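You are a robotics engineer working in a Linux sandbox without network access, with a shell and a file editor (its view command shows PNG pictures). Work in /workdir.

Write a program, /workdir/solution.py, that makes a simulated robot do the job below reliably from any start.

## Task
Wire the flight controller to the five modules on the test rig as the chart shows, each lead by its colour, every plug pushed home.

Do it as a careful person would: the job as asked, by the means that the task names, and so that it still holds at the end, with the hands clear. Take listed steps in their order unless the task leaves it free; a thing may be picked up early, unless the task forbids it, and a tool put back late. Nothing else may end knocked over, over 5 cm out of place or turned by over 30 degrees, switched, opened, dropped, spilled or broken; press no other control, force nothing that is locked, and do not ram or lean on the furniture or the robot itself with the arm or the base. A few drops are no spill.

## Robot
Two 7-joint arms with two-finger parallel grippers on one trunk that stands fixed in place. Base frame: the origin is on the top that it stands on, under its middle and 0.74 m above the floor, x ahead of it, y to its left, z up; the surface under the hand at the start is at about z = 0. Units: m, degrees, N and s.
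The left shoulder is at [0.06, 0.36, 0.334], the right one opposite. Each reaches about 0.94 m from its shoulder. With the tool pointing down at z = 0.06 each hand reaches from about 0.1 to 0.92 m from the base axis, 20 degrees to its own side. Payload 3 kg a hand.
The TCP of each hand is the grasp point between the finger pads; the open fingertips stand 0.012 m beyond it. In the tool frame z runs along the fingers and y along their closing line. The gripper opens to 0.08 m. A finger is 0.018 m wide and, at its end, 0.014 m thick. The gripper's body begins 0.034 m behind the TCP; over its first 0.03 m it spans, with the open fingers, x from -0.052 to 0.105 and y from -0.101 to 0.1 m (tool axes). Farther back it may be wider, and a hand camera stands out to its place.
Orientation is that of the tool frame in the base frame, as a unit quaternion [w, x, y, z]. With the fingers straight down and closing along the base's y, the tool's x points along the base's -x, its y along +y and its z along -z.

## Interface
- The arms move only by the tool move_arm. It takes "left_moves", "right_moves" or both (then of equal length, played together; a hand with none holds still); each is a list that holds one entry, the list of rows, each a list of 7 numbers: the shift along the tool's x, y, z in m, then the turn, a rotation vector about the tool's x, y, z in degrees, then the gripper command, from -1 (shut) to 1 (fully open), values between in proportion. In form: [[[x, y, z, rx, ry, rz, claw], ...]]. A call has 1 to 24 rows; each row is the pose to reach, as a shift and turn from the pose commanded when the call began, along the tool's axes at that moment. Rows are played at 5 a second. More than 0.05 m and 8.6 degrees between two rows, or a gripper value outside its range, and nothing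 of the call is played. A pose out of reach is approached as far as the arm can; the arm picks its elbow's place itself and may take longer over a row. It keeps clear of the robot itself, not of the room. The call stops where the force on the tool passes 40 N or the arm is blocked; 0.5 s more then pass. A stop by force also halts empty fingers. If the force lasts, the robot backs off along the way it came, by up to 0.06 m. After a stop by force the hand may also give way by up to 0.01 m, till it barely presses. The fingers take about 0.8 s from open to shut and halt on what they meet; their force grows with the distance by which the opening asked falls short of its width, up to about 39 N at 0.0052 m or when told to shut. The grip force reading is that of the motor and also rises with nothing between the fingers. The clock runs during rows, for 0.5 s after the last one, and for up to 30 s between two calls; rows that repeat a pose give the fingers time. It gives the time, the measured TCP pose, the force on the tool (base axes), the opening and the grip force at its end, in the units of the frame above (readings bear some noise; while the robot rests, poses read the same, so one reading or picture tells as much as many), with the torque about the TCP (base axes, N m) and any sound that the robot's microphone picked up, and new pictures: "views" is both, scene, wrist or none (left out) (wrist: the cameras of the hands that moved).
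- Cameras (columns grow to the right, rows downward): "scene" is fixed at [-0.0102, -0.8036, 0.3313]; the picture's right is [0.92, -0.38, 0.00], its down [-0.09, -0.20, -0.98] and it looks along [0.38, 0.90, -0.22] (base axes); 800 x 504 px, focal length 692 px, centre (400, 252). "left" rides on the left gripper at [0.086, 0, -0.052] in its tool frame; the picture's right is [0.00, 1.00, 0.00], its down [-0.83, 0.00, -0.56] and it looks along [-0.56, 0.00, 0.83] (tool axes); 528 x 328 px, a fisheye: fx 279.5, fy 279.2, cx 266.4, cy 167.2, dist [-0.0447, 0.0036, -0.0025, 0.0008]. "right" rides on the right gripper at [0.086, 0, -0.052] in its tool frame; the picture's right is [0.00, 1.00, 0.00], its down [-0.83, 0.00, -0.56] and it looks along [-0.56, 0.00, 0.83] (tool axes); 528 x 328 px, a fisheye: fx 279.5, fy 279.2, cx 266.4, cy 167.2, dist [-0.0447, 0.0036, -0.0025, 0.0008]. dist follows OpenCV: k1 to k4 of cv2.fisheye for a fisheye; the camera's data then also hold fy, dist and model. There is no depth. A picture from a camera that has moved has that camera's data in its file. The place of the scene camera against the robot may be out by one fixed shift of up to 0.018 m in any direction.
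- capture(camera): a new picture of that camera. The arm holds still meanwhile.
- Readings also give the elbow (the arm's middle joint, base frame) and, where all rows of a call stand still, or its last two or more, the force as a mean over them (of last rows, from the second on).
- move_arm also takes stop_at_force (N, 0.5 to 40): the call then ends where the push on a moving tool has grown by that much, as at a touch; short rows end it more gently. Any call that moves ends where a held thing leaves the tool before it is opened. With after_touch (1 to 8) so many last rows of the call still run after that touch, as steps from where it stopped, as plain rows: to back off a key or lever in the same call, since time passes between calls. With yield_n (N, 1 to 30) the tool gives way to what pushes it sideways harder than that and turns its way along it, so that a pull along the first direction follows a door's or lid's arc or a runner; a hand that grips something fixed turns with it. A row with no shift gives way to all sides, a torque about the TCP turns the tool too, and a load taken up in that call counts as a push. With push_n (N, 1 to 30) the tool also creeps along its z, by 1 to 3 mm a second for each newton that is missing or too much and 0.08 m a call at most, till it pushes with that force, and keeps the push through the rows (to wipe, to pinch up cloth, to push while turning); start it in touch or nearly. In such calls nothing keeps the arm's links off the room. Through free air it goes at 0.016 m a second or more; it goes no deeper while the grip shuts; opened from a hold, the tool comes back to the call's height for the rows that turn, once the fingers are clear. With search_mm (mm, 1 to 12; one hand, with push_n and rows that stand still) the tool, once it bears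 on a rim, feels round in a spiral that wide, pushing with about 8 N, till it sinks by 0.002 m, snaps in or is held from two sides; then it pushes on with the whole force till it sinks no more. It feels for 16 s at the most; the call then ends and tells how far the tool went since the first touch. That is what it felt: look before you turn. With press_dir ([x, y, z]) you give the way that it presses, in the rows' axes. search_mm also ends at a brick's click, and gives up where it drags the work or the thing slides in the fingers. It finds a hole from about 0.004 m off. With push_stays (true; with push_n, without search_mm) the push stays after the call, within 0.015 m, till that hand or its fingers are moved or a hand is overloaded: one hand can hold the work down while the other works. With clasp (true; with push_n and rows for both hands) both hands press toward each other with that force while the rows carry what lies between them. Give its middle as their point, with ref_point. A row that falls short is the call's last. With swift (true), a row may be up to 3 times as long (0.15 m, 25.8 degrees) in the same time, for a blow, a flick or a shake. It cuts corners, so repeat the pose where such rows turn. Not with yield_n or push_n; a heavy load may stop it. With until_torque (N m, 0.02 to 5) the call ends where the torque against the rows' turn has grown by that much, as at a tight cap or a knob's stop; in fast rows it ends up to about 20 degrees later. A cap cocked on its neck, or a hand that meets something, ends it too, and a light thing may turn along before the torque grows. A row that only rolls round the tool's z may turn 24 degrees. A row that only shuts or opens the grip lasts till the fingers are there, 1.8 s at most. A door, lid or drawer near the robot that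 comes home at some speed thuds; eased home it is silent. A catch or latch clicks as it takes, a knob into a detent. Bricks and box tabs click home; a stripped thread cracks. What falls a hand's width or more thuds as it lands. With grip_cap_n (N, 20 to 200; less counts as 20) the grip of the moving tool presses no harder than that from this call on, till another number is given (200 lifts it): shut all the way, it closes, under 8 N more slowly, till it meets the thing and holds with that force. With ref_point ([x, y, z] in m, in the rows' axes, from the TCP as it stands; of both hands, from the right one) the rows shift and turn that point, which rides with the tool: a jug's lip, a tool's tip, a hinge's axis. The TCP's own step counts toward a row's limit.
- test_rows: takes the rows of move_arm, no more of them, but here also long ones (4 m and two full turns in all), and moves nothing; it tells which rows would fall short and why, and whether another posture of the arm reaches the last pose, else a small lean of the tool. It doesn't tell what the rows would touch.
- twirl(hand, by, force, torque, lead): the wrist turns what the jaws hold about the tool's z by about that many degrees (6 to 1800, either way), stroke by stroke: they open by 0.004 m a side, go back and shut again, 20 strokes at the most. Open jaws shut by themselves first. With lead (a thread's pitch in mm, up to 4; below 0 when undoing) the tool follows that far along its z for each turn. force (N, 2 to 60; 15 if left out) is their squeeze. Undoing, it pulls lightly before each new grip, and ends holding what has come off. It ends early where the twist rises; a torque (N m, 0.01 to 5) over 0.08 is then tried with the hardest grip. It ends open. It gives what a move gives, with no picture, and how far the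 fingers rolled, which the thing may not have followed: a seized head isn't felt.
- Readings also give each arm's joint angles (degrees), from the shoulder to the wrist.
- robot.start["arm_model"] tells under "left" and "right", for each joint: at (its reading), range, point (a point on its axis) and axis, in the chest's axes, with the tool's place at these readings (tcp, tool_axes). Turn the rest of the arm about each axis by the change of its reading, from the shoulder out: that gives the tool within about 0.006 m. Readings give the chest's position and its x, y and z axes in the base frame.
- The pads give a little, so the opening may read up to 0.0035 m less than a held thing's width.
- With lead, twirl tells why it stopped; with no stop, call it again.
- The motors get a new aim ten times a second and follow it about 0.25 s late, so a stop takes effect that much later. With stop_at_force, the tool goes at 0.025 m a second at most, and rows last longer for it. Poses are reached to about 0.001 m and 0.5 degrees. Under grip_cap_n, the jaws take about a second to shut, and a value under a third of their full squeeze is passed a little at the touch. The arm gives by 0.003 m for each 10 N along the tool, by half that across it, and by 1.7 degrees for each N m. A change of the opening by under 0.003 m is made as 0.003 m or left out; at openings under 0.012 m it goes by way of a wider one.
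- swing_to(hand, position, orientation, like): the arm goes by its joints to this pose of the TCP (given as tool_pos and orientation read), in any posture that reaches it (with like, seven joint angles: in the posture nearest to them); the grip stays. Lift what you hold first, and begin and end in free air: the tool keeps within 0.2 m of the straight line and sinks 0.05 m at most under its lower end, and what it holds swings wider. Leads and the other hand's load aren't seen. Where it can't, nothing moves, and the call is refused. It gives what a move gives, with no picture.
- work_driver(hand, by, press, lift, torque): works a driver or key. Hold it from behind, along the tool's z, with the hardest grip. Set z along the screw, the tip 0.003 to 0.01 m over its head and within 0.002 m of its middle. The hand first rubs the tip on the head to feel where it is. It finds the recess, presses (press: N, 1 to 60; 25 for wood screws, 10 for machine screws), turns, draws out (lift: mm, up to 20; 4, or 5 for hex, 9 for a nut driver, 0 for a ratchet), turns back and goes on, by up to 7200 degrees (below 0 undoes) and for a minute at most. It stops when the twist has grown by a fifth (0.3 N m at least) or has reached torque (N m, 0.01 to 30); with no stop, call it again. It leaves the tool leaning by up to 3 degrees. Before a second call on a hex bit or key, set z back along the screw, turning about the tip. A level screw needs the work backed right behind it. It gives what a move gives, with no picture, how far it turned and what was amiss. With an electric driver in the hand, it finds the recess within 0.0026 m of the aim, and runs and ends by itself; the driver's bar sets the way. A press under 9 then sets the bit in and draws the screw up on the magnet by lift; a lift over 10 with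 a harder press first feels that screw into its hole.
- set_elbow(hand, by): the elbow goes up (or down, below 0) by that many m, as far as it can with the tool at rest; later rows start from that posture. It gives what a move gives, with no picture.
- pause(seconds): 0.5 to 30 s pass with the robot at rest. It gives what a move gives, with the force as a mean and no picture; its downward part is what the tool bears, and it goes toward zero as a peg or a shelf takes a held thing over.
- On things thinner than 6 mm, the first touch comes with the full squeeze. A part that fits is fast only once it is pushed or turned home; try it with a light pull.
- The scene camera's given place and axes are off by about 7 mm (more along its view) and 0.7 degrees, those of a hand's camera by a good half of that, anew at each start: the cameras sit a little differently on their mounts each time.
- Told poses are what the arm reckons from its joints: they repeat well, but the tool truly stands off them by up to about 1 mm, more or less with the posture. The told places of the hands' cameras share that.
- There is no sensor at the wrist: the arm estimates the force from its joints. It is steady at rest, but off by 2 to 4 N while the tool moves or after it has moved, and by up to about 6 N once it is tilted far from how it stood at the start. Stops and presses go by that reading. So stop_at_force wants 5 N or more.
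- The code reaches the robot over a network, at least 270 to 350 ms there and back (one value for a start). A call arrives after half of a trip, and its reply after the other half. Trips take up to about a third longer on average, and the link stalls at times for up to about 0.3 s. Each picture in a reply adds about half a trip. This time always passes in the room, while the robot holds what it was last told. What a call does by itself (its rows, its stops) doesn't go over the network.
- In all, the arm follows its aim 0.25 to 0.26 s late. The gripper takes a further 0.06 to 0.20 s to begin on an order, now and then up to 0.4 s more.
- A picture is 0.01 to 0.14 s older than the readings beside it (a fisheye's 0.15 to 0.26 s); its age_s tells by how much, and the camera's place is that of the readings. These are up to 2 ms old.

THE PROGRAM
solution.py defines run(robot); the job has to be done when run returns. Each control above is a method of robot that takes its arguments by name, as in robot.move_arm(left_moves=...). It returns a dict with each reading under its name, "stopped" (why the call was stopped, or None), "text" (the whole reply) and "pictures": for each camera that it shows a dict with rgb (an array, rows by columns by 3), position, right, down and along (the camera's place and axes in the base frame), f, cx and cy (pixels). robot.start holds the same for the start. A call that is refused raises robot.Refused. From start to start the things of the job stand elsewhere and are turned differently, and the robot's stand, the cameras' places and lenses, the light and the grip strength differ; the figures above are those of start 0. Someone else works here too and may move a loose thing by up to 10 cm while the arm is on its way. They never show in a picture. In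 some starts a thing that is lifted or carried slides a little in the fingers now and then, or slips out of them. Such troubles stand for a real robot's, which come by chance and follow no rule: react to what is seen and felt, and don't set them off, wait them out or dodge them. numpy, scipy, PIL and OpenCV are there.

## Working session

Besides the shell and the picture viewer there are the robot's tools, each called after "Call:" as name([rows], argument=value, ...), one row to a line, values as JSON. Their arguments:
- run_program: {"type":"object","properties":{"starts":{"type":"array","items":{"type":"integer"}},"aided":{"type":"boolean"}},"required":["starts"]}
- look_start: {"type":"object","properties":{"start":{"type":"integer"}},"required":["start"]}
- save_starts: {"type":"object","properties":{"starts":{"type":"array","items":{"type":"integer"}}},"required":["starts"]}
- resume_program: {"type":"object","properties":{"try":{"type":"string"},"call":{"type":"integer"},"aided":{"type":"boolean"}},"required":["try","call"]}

Start 0 reads:
clock: 0.0
left_tool_pos: [0.5892, 0.3038, 0.3123]
left_orientation: [0.0, 0.0, 1.0, 0.0]
left_ft_force: [0.0, 0.0, 0.0]
left_torque: [0.0, 0.0, 0.0]
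left_grip_width: 0.0799
left_gripper_force: 0.0
left_joint angles: [3.6, -1.5, 2.4, 123.3, 0.1, 58.1, 6.0]
left_elbow: [0.134, 0.352, 0.6519]
right_tool_pos: [0.5546, -0.2467, 0.3137]
right_orientation: [0.0, 0.0, 1.0, 0.0]
right_ft_force: [0.0, 0.0, 0.0]
right_torque: [0.0, 0.0, 0.0]
right_grip_width: 0.0799
right_gripper_force: 0.0
right_joint angles: [7.1, -5.7, 5.7, 128.0, 0.7, 57.7, 12.4]
right_elbow: [0.109, -0.3459, 0.6568]
chest position: [0.0001, -0.0001, 0.3339]
chest axes: [[1.0, 0.0, 0.0], [0.0, 1.0, 0.0], [0.0, 0.0, 1.0]]
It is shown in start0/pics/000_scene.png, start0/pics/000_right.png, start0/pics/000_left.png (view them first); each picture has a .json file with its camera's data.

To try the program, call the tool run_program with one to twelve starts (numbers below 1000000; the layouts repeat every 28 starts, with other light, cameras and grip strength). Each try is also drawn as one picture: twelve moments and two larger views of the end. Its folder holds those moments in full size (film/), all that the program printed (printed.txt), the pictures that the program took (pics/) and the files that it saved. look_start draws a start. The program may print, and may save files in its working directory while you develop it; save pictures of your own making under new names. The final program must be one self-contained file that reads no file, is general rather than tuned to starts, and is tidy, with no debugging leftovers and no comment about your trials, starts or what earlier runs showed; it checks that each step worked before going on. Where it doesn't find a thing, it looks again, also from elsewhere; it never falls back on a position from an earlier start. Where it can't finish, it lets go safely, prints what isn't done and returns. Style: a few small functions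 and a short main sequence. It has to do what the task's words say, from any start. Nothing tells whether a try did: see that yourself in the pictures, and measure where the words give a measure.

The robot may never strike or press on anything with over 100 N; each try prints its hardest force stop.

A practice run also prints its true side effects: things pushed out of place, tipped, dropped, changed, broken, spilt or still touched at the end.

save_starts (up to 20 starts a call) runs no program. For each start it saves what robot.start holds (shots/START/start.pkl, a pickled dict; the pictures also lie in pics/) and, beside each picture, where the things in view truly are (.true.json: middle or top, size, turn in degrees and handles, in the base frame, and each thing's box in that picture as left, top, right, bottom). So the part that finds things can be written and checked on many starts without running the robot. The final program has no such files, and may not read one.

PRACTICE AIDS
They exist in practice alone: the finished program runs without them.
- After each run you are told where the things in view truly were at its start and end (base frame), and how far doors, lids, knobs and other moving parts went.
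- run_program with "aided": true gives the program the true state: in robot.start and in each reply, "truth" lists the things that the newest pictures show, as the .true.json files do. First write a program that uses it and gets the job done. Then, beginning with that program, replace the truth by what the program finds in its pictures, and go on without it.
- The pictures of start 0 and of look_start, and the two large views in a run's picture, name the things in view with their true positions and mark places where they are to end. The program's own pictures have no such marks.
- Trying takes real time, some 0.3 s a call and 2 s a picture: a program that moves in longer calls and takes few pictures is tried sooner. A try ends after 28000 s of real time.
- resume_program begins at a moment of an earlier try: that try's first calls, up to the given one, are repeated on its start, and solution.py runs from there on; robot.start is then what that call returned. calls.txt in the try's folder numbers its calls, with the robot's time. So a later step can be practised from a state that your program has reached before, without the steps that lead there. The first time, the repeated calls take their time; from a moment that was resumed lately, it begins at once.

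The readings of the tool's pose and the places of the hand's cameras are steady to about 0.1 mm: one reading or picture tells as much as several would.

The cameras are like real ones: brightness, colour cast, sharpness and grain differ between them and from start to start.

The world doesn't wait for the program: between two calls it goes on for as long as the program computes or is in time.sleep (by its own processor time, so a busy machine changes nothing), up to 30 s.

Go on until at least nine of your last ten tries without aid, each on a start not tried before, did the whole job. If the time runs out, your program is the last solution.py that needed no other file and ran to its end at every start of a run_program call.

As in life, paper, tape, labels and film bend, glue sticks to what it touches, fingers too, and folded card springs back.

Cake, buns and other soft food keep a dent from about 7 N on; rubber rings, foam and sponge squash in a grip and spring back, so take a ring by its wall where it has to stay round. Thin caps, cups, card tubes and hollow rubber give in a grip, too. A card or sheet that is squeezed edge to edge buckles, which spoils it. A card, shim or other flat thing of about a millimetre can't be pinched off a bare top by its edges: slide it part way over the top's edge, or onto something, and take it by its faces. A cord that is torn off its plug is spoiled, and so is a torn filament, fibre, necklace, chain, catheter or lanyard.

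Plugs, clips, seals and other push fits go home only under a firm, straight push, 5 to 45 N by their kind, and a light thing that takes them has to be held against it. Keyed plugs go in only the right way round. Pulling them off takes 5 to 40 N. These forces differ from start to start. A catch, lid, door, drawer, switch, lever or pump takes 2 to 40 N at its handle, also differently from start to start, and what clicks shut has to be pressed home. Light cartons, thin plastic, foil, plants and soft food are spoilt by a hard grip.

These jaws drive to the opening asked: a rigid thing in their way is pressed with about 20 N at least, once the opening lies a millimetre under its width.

```bash
cd /workdir; ls -laR . | head -50; cat start0/pics/*.json; nproc; free -g; python3 -c "import cv2, scipy, numpy; print(cv2.__version__, scipy.__version__, numpy.__version__)"
```

```text
.:
total 16
drwxr-xr-x  4 agent agent 4096 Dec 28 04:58 .
drwxr-xr-x 22 root  root  4096 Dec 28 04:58 ..
drwxr-xr-x  2 agent agent 4096 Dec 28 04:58 pics
drwxr-xr-x  3 agent agent 4096 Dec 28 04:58 start0

./pics:
total 8
drwxr-xr-x 2 agent agent 4096 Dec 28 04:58 .
drwxr-xr-x 4 agent agent 4096 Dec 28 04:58 ..

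./start0:
total 12
drwxr-xr-x 3 agent agent 4096 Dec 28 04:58 .
drwxr-xr-x 4 agent agent 4096 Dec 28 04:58 ..
drwxr-xr-x 2 agent agent 4096 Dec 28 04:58 pics

./start0/pics:
total 1064
drwxr-xr-x 2 agent agent   4096 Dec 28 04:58 .
drwxr-xr-x 3 agent agent   4096 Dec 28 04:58 ..
-rw-r--r-- 1 agent agent    271 Jan  1  1970 000_left.json
-rw-r--r-- 1 agent agent 228190 Jan  1  1970 000_left.png
-rw-r--r-- 1 agent agent    274 Jan  1  1970 000_right.json
-rw-r--r-- 1 agent agent 247940 Jan  1  1970 000_right.png
-rw-r--r-- 1 agent agent    195 Jan  1  1970 000_scene.json
-rw-r--r-- 1 agent agent 586020 Jan  1  1970 000_scene.png
{"position": [0.5037, 0.304, 0.3639], "right": [0.002, 1.0, 0.0005], "down": [0.8273, -0.0019, 0.5617], "along": [0.5617, -0.0007, -0.8273], "f": 279.5, "cx": 266.4, "cy": 167.2, "fy": 279.2, "dist": [-0.0447, 0.0036, -0.0025, 0.0008], "model": "fisheye", "age_s": 0.211}{"position": [0.4678, -0.2462, 0.3666], "right": [0.0019, 1.0, 0.0005], "down": [0.8274, -0.0019, 0.5617], "along": [0.5617, -0.0006, -0.8274], "f": 279.5, "cx": 266.4, "cy": 167.2, "fy": 279.2, "dist": [-0.0447, 0.0036, -0.0025, 0.0008], "model": "fisheye", "age_s": 0.249}{"position": [-0.0102, -0.8036, 0.3313], "right": [0.923, -0.3848, 0.0], "down": [-0.0854, -0.2049, -0.9751], "along": [0.3752, 0.9, -0.222], "f": 692.4, "cx": 400.0, "cy": 252.0, "age_s": 0.077}2
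               total        used        free      shared  buff/cache   available
Mem:               3           0           3           0           0           3
Swap:              0           0           0
4.12.0 1.16.1 2.3.5
```

View /workdir/start0/pics/000_scene.png

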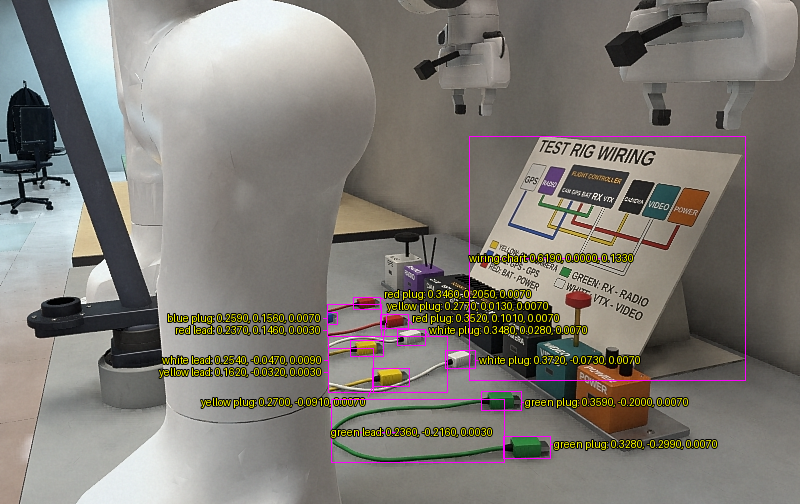

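View /workdir/start0/pics/000_right.png

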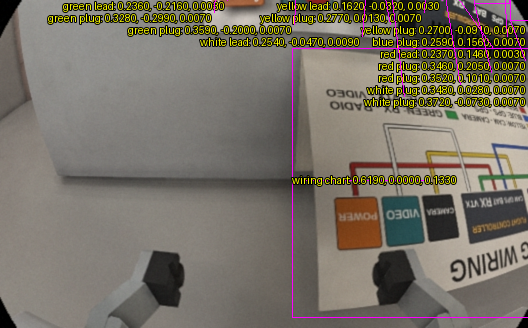

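View /workdir/start0/pics/000_left.png

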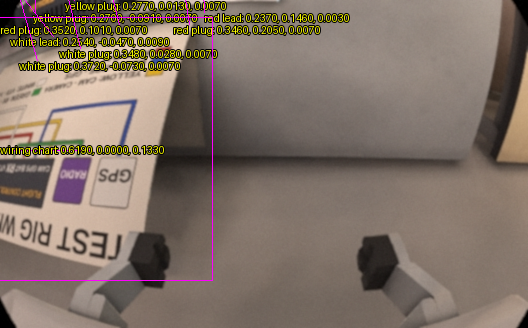

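Call:
save_starts(starts=[0,1,2,3,4,5,6,7,8,9,10,11,12,13])

```text
shots/0: start.pkl, pics/000_scene.true.json, pics/000_right.true.json, pics/000_left.true.json
shots/1: start.pkl, pics/000_scene.true.json, pics/000_right.true.json, pics/000_left.true.json
shots/2: start.pkl, pics/000_scene.true.json, pics/000_right.true.json, pics/000_left.true.json
shots/3: start.pkl, pics/000_scene.true.json, pics/000_right.true.json, pics/000_left.true.json
shots/4: start.pkl, pics/000_scene.true.json, pics/000_right.true.json, pics/000_left.true.json
shots/5: start.pkl, pics/000_scene.true.json, pics/000_right.true.json, pics/000_left.true.json
shots/6: start.pkl, pics/000_scene.true.json, pics/000_right.true.json, pics/000_left.true.json
shots/7: start.pkl, pics/000_scene.true.json, pics/000_right.true.json, pics/000_left.true.json
shots/8: start.pkl, pics/000_scene.true.json, pics/000_right.true.json, pics/000_left.true.json
shots/9: start.pkl, pics/000_scene.true.json, pics/000_right.true.json, pics/000_left.true.json
shots/10: start.pkl, pics/000_scene.true.json, pics/000_right.true.json, pics/000_left.true.json
shots/11: start.pkl, pics/000_scene.true.json, pics/000_right.true.json, pics/000_left.true.json
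shots/12: start.pkl, pics/000_scene.true.json, pics/000_right.true.json, pics/000_left.true.json
shots/13: start.pkl, pics/000_scene.true.json, pics/000_right.true.json, pics/000_left.true.json
```

Call:
save_starts(starts=[14,15,16,17,18,19,20,21,22,23,24,25,26,27])

```text
shots/14: start.pkl, pics/000_scene.true.json, pics/000_right.true.json, pics/000_left.true.json
shots/15: start.pkl, pics/000_scene.true.json, pics/000_right.true.json, pics/000_left.true.json
shots/16: start.pkl, pics/000_scene.true.json, pics/000_right.true.json, pics/000_left.true.json
shots/17: start.pkl, pics/000_scene.true.json, pics/000_right.true.json, pics/000_left.true.json
shots/18: start.pkl, pics/000_scene.true.json, pics/000_right.true.json, pics/000_left.true.json
shots/19: start.pkl, pics/000_scene.true.json, pics/000_right.true.json, pics/000_left.true.json
shots/20: start.pkl, pics/000_scene.true.json, pics/000_right.true.json, pics/000_left.true.json
shots/21: start.pkl, pics/000_scene.true.json, pics/000_right.true.json, pics/000_left.true.json
shots/22: start.pkl, pics/000_scene.true.json, pics/000_right.true.json, pics/000_left.true.json
shots/23: start.pkl, pics/000_scene.true.json, pics/000_right.true.json, pics/000_left.true.json
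shots/24: start.pkl, pics/000_scene.true.json, pics/000_right.true.json, pics/000_left.true.json
shots/25: start.pkl, pics/000_scene.true.json, pics/000_right.true.json, pics/000_left.true.json
shots/26: start.pkl, pics/000_scene.true.json, pics/000_right.true.json, pics/000_left.true.json
shots/27: start.pkl, pics/000_scene.true.json, pics/000_right.true.json, pics/000_left.true.json
```

```bash
cd /workdir; ls -R shots/0; cat shots/0/pics/000_scene.true.json; echo; python3 -c "
import pickle
s=pickle.load(open('shots/0/start.pkl','rb'))
for k,v in s.items():
    if k=='pictures':
        for c,p in v.items(): print(c,{a:(b if a!='rgb' else b.shape) for a,b in p.items()})
    else: print(k,v)
"
```

```text
shots/0:
pics
start.pkl

shots/0/pics:
000_left.json
000_left.png
000_left.true.json
000_right.json
000_right.png
000_right.true.json
000_scene.json
000_scene.png
000_scene.true.json
{"time_s": 0.0, "things": [{"name": "yellow lead", "centre": [0.162, -0.032, 0.003], "corners": [[0.116, 0.013, 0.002], [0.101, -0.066, 0.002], [0.25, -0.09, 0.007], [0.257, 0.014, 0.007]], "top_z": 0.007, "box": [328, 348, 373, 392]}, {"name": "yellow plug", "centre": [0.277, 0.013, 0.007], "size": [0.018, 0.014, 0.044], "yaw": -94.0, "tilt": 90, "foot_top_z": [0.0, 0.014], "box": [350, 340, 383, 356]}, {"name": "yellow plug", "centre": [0.27, -0.091, 0.007], "size": [0.018, 0.014, 0.044], "yaw": -94.0, "tilt": 90, "foot_top_z": [0.0, 0.014], "box": [372, 368, 409, 386]}, {"name": "blue plug", "centre": [0.259, 0.156, 0.007], "size": [0.018, 0.014, 0.044], "yaw": -68.0, "tilt": 90, "foot_top_z": [0.0, 0.014], "box": [327, 312, 337, 324]}, {"name": "red lead", "centre": [0.237, 0.146, 0.003], "corners": [[0.326, 0.204, 0.007], [0.182, 0.182, 0.002], [0.178, 0.108, 0.002], [0.332, 0.1, 0.007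]], "top_z": 0.007, "box": [327, 304, 381, 336]}, {"name": "red plug", "centre": [0.346, 0.205, 0.007], "size": [0.018, 0.014, 0.044], "yaw": -87.0, "tilt": 90, "foot_top_z": [0.0, 0.014], "box": [353, 297, 380, 309]}, {"name": "red plug", "centre": [0.352, 0.101, 0.007], "size": [0.018, 0.014, 0.044], "yaw": -86.0, "tilt": 90, "foot_top_z": [0.0, 0.014], "box": [380, 314, 408, 328]}, {"name": "green lead", "centre": [0.236, -0.216, 0.003], "corners": [[0.193, -0.165, 0.002], [0.175, -0.238, 0.002], [0.309, -0.293, 0.007], [0.34, -0.194, 0.007]], "top_z": 0.007, "box": [331, 399, 504, 462]}, {"name": "green plug", "centre": [0.359, -0.2, 0.007], "size": [0.018, 0.014, 0.044], "yaw": -107.0, "tilt": 90, "foot_top_z": [0.0, 0.014], "box": [481, 391, 521, 410]}, {"name": "green plug", "centre": [0.328, -0.299, 0.007], "size": [0.018, 0.014, 0.044], "yaw": -107.0, "tilt": 90, "foot_top_z": [0.0, 0.014], "box": [503, 436, 550, 458]}, {"name": "white lead", "centre": [0.254, -0.047, 0.009], "corners": [[0.328, 0.023, 0.007], [0.196, -0.017, 0.011], [0.221, -0.103, 0.005], [0.353, -0.078, 0.007]], "top_z": 0.021, "box": [328, 336, 447, 392]}, {"name": "white plug", "centre": [0.348, 0.028, 0.007], "size": [0.018, 0.014, 0.044], "yaw": -76.0, "tilt": 90, "foot_top_z": [0.0, 0.014], "box": [397, 329, 425, 345]}, {"name": "white plug", "centre": [0.372, -0.073, 0.007], "size": [0.018, 0.014, 0.044], "yaw": -76.0, "tilt": 90, "foot_top_z": [0.0, 0.014], "box": [445, 350, 475, 368]}, {"name": "wiring chart", "centre": [0.619, 0.0, 0.133], "size": [0.42, 0.193, 0.265], "yaw": -90.0, "tilt": 0, "foot_top_z": [0.0, 0.265], "box": [469, 136, 745, 380]}]}
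stopped None
text clock: 0.0
left_tool_pos: [0.5892, 0.3038, 0.3123]
left_orientation: [0.0, 0.0, 1.0, 0.0]
left_ft_force: [0.0, 0.0, 0.0]
left_torque: [0.0, 0.0, 0.0]
left_grip_width: 0.0799
left_gripper_force: 0.0
left_joint angles: [3.6, -1.5, 2.4, 123.3, 0.1, 58.1, 6.0]
left_elbow: [0.134, 0.352, 0.6519]
right_tool_pos: [0.5546, -0.2467, 0.3137]
right_orientation: [0.0, 0.0, 1.0, 0.0]
right_ft_force: [0.0, 0.0, 0.0]
right_torque: [0.0, 0.0, 0.0]
right_grip_width: 0.0799
right_gripper_force: 0.0
right_joint angles: [7.1, -5.7, 5.7, 128.0, 0.7, 57.7, 12.4]
right_elbow: [0.109, -0.3459, 0.6568]
chest position: [0.0001, -0.0001, 0.3339]
chest axes: [[1.0, 0.0, 0.0], [0.0, 1.0, 0.0], [0.0, 0.0, 1.0]]
clock 0.0
left_tool_pos [0.5892, 0.3038, 0.3123]
left_orientation [0.0, 0.0, 1.0, 0.0]
left_ft_force [0.0, 0.0, 0.0]
left_torque [0.0, 0.0, 0.0]
left_grip_width 0.0799
left_gripper_force 0.0
left_joint angles [3.6, -1.5, 2.4, 123.3, 0.1, 58.1, 6.0]
left_elbow [0.134, 0.352, 0.6519]
right_tool_pos [0.5546, -0.2467, 0.3137]
right_orientation [0.0, 0.0, 1.0, 0.0]
right_ft_force [0.0, 0.0, 0.0]
right_torque [0.0, 0.0, 0.0]
right_grip_width 0.0799
right_gripper_force 0.0
right_joint angles [7.1, -5.7, 5.7, 128.0, 0.7, 57.7, 12.4]
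right_elbow [0.109, -0.3459, 0.6568]
chest position [0.0001, -0.0001, 0.3339]
chest axes [[1.0, 0.0, 0.0], [0.0, 1.0, 0.0], [0.0, 0.0, 1.0]]
scene {'position': array([-0.0102, -0.8036,  0.3313]), 'right': array([ 0.923 , -0.3848,  0.    ]), 'down': array([-0.0854, -0.2049, -0.9751]), 'along': array([ 0.3752,  0.9   , -0.222 ]), 'f': 692.4, 'cx': 400.0, 'cy': 252.0, 'age_s': 0.077, 'rgb': (504, 800, 3)}
right {'position': array([ 0.4678, -0.2462,  0.3666]), 'right': array([1.9e-03, 1.0e+00, 5.0e-04]), 'down': array([ 0.8274, -0.0019,  0.5617]), 'along': array([ 5.617e-01, -6.000e-04, -8.274e-01]), 'f': 279.5, 'cx': 266.4, 'cy': 167.2, 'fy': 279.2, 'dist': array([-0.0447,  0.0036, -0.0025,  0.0008]), 'model': 'fisheye', 'age_s': 0.249, 'rgb': (328, 528, 3)}
left {'position': array([0.5037, 0.304 , 0.3639]), 'right': array([2.e-03, 1.e+00, 5.e-04]), 'down': array([ 0.8273, -0.0019,  0.5617]), 'along': array([ 5.617e-01, -7.000e-04, -8.273e-01]), 'f': 279.5, 'cx': 266.4, 'cy': 167.2, 'fy': 279.2, 'dist': array([-0.0447,  0.0036, -0.0025,  0.0008]), 'model': 'fisheye', 'age_s': 0.211, 'rgb': (328, 528, 3)}
arm_model {'left': {'at': [3.6, -1.46, 2.44, 123.34, 0.07, 58.13, 6.0], 'range': [[-164.0, 164.0], [-99.0, 99.0], [-164.0, 164.0], [6.0, 174.0], [-164.0, 164.0], [-33.0, 179.0], [-209.0, 119.0]], 'point': [[0.06, 0.36, 0.0], [0.06, 0.36, 0.0], [0.0519, 0.3605, 0.3159], [0.134, 0.3518, 0.318], [0.5016, 0.3131, 0.1853], [0.5016, 0.3131, 0.1853], [0.5891, 0.3039, 0.0783]], 'axis': [[0.0, 0.0, -1.0], [0.0627, 0.998, 0.0], [0.0255, -0.0016, -0.9997], [0.1051, 0.9945, 0.0011], [-0.8445, 0.0887, 0.5281], [0.1045, 0.9945, 0.0], [0.0001, 0.0, 1.0]], 'slides': [False, False, False, False, False, False, False], 'tcp': [0.5891, 0.3039, -0.0217], 'tool_axes': [[-1.0, 0.0, 0.0001], [0.0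, 1.0, 0.0], [-0.0001, 0.0, -1.0]]}, 'right': {'at': [7.12, -5.7, 5.67, 128.01, 0.66, 57.67, 12.42], 'range': [[-164.0, 164.0], [-99.0, 99.0], [-164.0, 164.0], [6.0, 174.0], [-164.0, 164.0], [-33.0, 179.0], [-209.0, 119.0]], 'point': [[0.06, -0.36, 0.0], [0.06, -0.36, 0.0], [0.0289, -0.3639, 0.3145], [0.1089, -0.3457, 0.3226], [0.4687, -0.2655, 0.1869], [0.4687, -0.2655, 0.1869], [0.5546, -0.2466, 0.0799]], 'axis': [[0.0, 0.0, 1.0], [-0.124, 0.9923, 0.0], [-0.0985, -0.0123, 0.9951], [-0.221, 0.9752, -0.0098], [0.8252, 0.1816, -0.5349], [-0.215, 0.9766, -0.0001], [-0.0001, -0.0001, -1.0]], 'slides': [False, False, False, False, False, False, False], 'tcp': [0.5546, -0.2466, -0.0201], 'tool_axes': [[-1.0, 0.0001, 0.0001], [0.0001, 1.0, -0.0001], [-0.0001, -0.0001, -1.0]]}}
```

```bash
cd /workdir; python3 -c "
import pickle, numpy as np, cv2
ims=[]
for s in range(28):
    d=pickle.load(open(f'shots/{s}/start.pkl','rb'))
    p=d['pictures']['scene']
    print(s, d['left_tool_pos'], d['right_tool_pos'], p['position'], p['along'], p['f'], d['chest position'], d['pictures']['left']['f'],d['pictures']['left']['rgb'].shape, d['left_orientation'])
    ims.append(cv2.putText(p['rgb'][...,::-1].copy(),str(s),(10,30),0,1,(0,255,255),2))
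for k in range(0,28,4):
    cv2.imwrite(f'pics/m{k}.png', np.vstack([np.hstack(ims[k:k+2]),np.hstack(ims[k+2:k+4])]))
"
```

```text
0 [0.5892, 0.3038, 0.3123] [0.5546, -0.2467, 0.3137] [-0.0102 -0.8036  0.3313] [ 0.3752  0.9    -0.222 ] 692.4 [0.0001, -0.0001, 0.3339] 279.5 (328, 528, 3) [0.0, 0.0, 1.0, 0.0]
1 [0.5066, 0.1883, 0.3457] [0.4194, -0.3087, 0.3621] [0.1813 0.7258 0.4953] [ 0.1753 -0.8916 -0.4175] 654.8 [-0.0, 0.0001, 0.3341] 279.5 (328, 528, 3) [0.0, 0.0, 1.0, 0.0]
2 [0.5604, 0.0585, 0.3345] [0.4781, -0.3671, 0.3538] [0.138  0.6251 0.5883] [ 0.3183 -0.7923 -0.5205] 610.0 [-0.0002, 0.0001, 0.334] 279.5 (328, 528, 3) [0.0, 0.0, 1.0, 0.0]
3 [0.5807, 0.1907, 0.33] [0.4874, -0.2749, 0.2824] [ 0.0452 -0.8888  0.3553] [ 0.2496  0.9255 -0.2848] 627.4 [-0.0, -0.0001, 0.334] 279.5 (328, 528, 3) [0.0, 0.0, 1.0, 0.0]
4 [0.6594, 0.1721, 0.3511] [0.4524, -0.2607, 0.3104] [ 0.151  -0.8734  0.3766] [ 0.2959  0.8969 -0.3288] 692.4 [-0.0, -0.0001, 0.334] 279.5 (328, 528, 3) [0.0, -0.001, 1.0, 0.0]
5 [0.5414, 0.1799, 0.3003] [0.5059, -0.3687, 0.3014] [0.0914 0.7527 0.3664] [ 0.3866 -0.8735 -0.2959] 626.3 [0.0001, 0.0, 0.3339] 279.5 (328, 528, 3) [0.0, 0.001, 1.0, 0.001]
6 [0.6256, 0.1779, 0.2768] [0.5754, -0.3336, 0.3579] [0.0682 0.0765 1.0143] [ 0.3159 -0.1525 -0.9365] 477.1 [-0.0001, -0.0, 0.3339] 279.5 (328, 528, 3) [0.0, 0.0, 1.0, 0.0]
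7 [0.6238, -0.0059, 0.3474] [0.4561, -0.4076, 0.3675] [0.1183 0.077  1.0045] [ 0.2143 -0.1947 -0.9572] 427.2 [0.0001, 0.0, 0.334] 279.5 (328, 528, 3) [0.0, 0.0, 1.0, 0.0]
8 [0.5258, 0.3418, 0.2713] [0.61, -0.1185, 0.3496] [0.1288 0.6826 0.7726] [ 0.2739 -0.5661 -0.7775] 567.5 [-0.0001, 0.0, 0.3338] 279.5 (328, 528, 3) [-0.001, 0.0, 1.0, 0.0]
9 [0.5603, 0.1195, 0.268] [0.4698, -0.2918, 0.3124] [-0.0196 -0.1561  0.9877] [ 0.3638  0.11   -0.925 ] 596.6 [-0.0, 0.0002, 0.3339] 279.5 (328, 528, 3) [0.0, 0.0, 1.0, 0.0]
10 [0.6514, 0.2024, 0.3311] [0.4935, -0.2557, 0.3044] [ 0.1222 -0.8853  0.3238] [ 0.3312  0.903  -0.2735] 692.4 [0.0, -0.0, 0.3341] 279.5 (328, 528, 3) [0.0, 0.0, 1.0, 0.0]
11 [0.5677, 0.0932, 0.3238] [0.545, -0.3972, 0.3459] [-0.0512 -0.1061  0.9954] [ 0.4138  0.0602 -0.9084] 602.7 [-0.0, 0.0002, 0.3339] 279.5 (328, 528, 3) [0.0, 0.001, 1.0, 0.0]
12 [0.6398, 0.126, 0.3469] [0.5657, -0.2917, 0.3368] [-0.0523 -0.1149  1.3568] [ 0.2844  0.0508 -0.9574] 692.4 [-0.0001, -0.0001, 0.3341] 279.5 (328, 528, 3) [-0.001, 0.001, 1.0, 0.0]
13 [0.6194, 0.0505, 0.3008] [0.5029, -0.4566, 0.2919] [ 0.0324 -0.8607  0.4737] [ 0.4708  0.7947 -0.3832] 681.4 [-0.0001, -0.0001, 0.334] 279.5 (328, 528, 3) [0.0, 0.0, 1.0, 0.0]
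14 [0.5905, 0.1363, 0.2682] [0.5749, -0.335, 0.2913] [ 0.089  -0.045   1.0241] [ 0.2452 -0.005  -0.9695] 625.1 [0.0, -0.0, 0.334] 279.5 (328, 528, 3) [0.0, 0.0, 1.0, 0.0]
15 [0.6125, 0.1705, 0.2792] [0.5285, -0.3761, 0.3048] [ 0.0893 -0.8618  0.3731] [ 0.4066  0.8626 -0.3011] 631.4 [-0.0, 0.0, 0.334] 279.5 (328, 528, 3) [0.0, 0.0, 1.0, 0.0]
16 [0.5932, -0.0048, 0.3729] [0.4246, -0.4443, 0.354] [ 0.0655 -0.0342  1.0263] [ 0.2125 -0.0877 -0.9732] 527.4 [0.0001, -0.0, 0.3341] 279.5 (328, 528, 3) [0.001, 0.0, 1.0, 0.0]
17 [0.5913, 0.1981, 0.3311] [0.463, -0.2637, 0.3672] [ 0.0672 -0.8374  0.3933] [ 0.3858  0.8773 -0.2854] 692.4 [-0.0001, -0.0, 0.334] 279.5 (328, 528, 3) [0.0, 0.0, 1.0, 0.0]
18 [0.5859, 0.1091, 0.2795] [0.5088, -0.4403, 0.3293] [0.1103 0.7034 0.3454] [ 0.3753 -0.8956 -0.2391] 692.4 [-0.0, -0.0, 0.3339] 279.5 (328, 528, 3) [0.0, -0.001, 1.0, 0.0]
19 [0.499, 0.1723, 0.3437] [0.5469, -0.3804, 0.2919] [0.0671 0.7866 0.312 ] [ 0.3913 -0.8918 -0.2268] 654.2 [0.0, 0.0001, 0.3341] 279.5 (328, 528, 3) [0.0, 0.0, 1.0, 0.0]
20 [0.6416, 0.1996, 0.341] [0.4835, -0.2647, 0.3404] [ 0.1738 -0.8594  0.444 ] [ 0.2737  0.8646 -0.4213] 646.8 [-0.0, -0.0001, 0.334] 279.5 (328, 528, 3) [0.0, 0.001, 1.0, 0.0]
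21 [0.5576, -0.0464, 0.3411] [0.4515, -0.4974, 0.3056] [ 0.0063 -0.0851  0.9921] [ 0.3147 -0.0639 -0.947 ] 562.8 [0.0001, -0.0, 0.3341] 279.5 (328, 528, 3) [0.001, 0.001, 1.0, 0.0]
22 [0.4427, 0.2685, 0.3154] [0.5833, -0.1482, 0.2716] [ 0.1388 -0.0166  1.053 ] [ 0.17    0.0679 -0.9831] 582.1 [-0.0001, -0.0001, 0.334] 279.5 (328, 528, 3) [0.0, 0.0, 1.0, 0.0]
23 [0.4716, 0.3379, 0.3351] [0.6133, -0.1136, 0.2738] [0.0942 0.8505 0.4413] [ 0.3566 -0.8364 -0.4163] 654.9 [-0.0001, 0.0001, 0.3341] 279.5 (328, 528, 3) [0.0, 0.0, 1.0, 0.0]
24 [0.5757, 0.1577, 0.2836] [0.4816, -0.3019, 0.3301] [ 0.1302 -0.082   1.0484] [ 0.1624  0.0682 -0.9844] 577.5 [-0.0001, -0.0001, 0.3339] 279.5 (328, 528, 3) [0.0, 0.0, 1.0, 0.0]
25 [0.6322, 0.102, 0.2775] [0.4733, -0.4768, 0.3105] [ 0.1157 -0.9724  0.3553] [ 0.334   0.9048 -0.2641] 677.8 [0.0001, 0.0002, 0.3339] 279.5 (328, 528, 3) [0.0, 0.0, 1.0, 0.0]
26 [0.5256, 0.1852, 0.3305] [0.5869, -0.3416, 0.3671] [ 0.0276 -0.8987  0.3401] [ 0.4709  0.8479 -0.2436] 692.4 [-0.0001, 0.0, 0.3339] 279.5 (328, 528, 3) [0.001, -0.001, 1.0, -0.001]
27 [0.5814, 0.1503, 0.3129] [0.5047, -0.3355, 0.3655] [0.0246 0.0729 1.0078] [ 0.3398 -0.1317 -0.9312] 529.8 [0.0, 0.0, 0.3341] 279.5 (328, 528, 3) [0.0, 0.001, 1.0, 0.0]
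```

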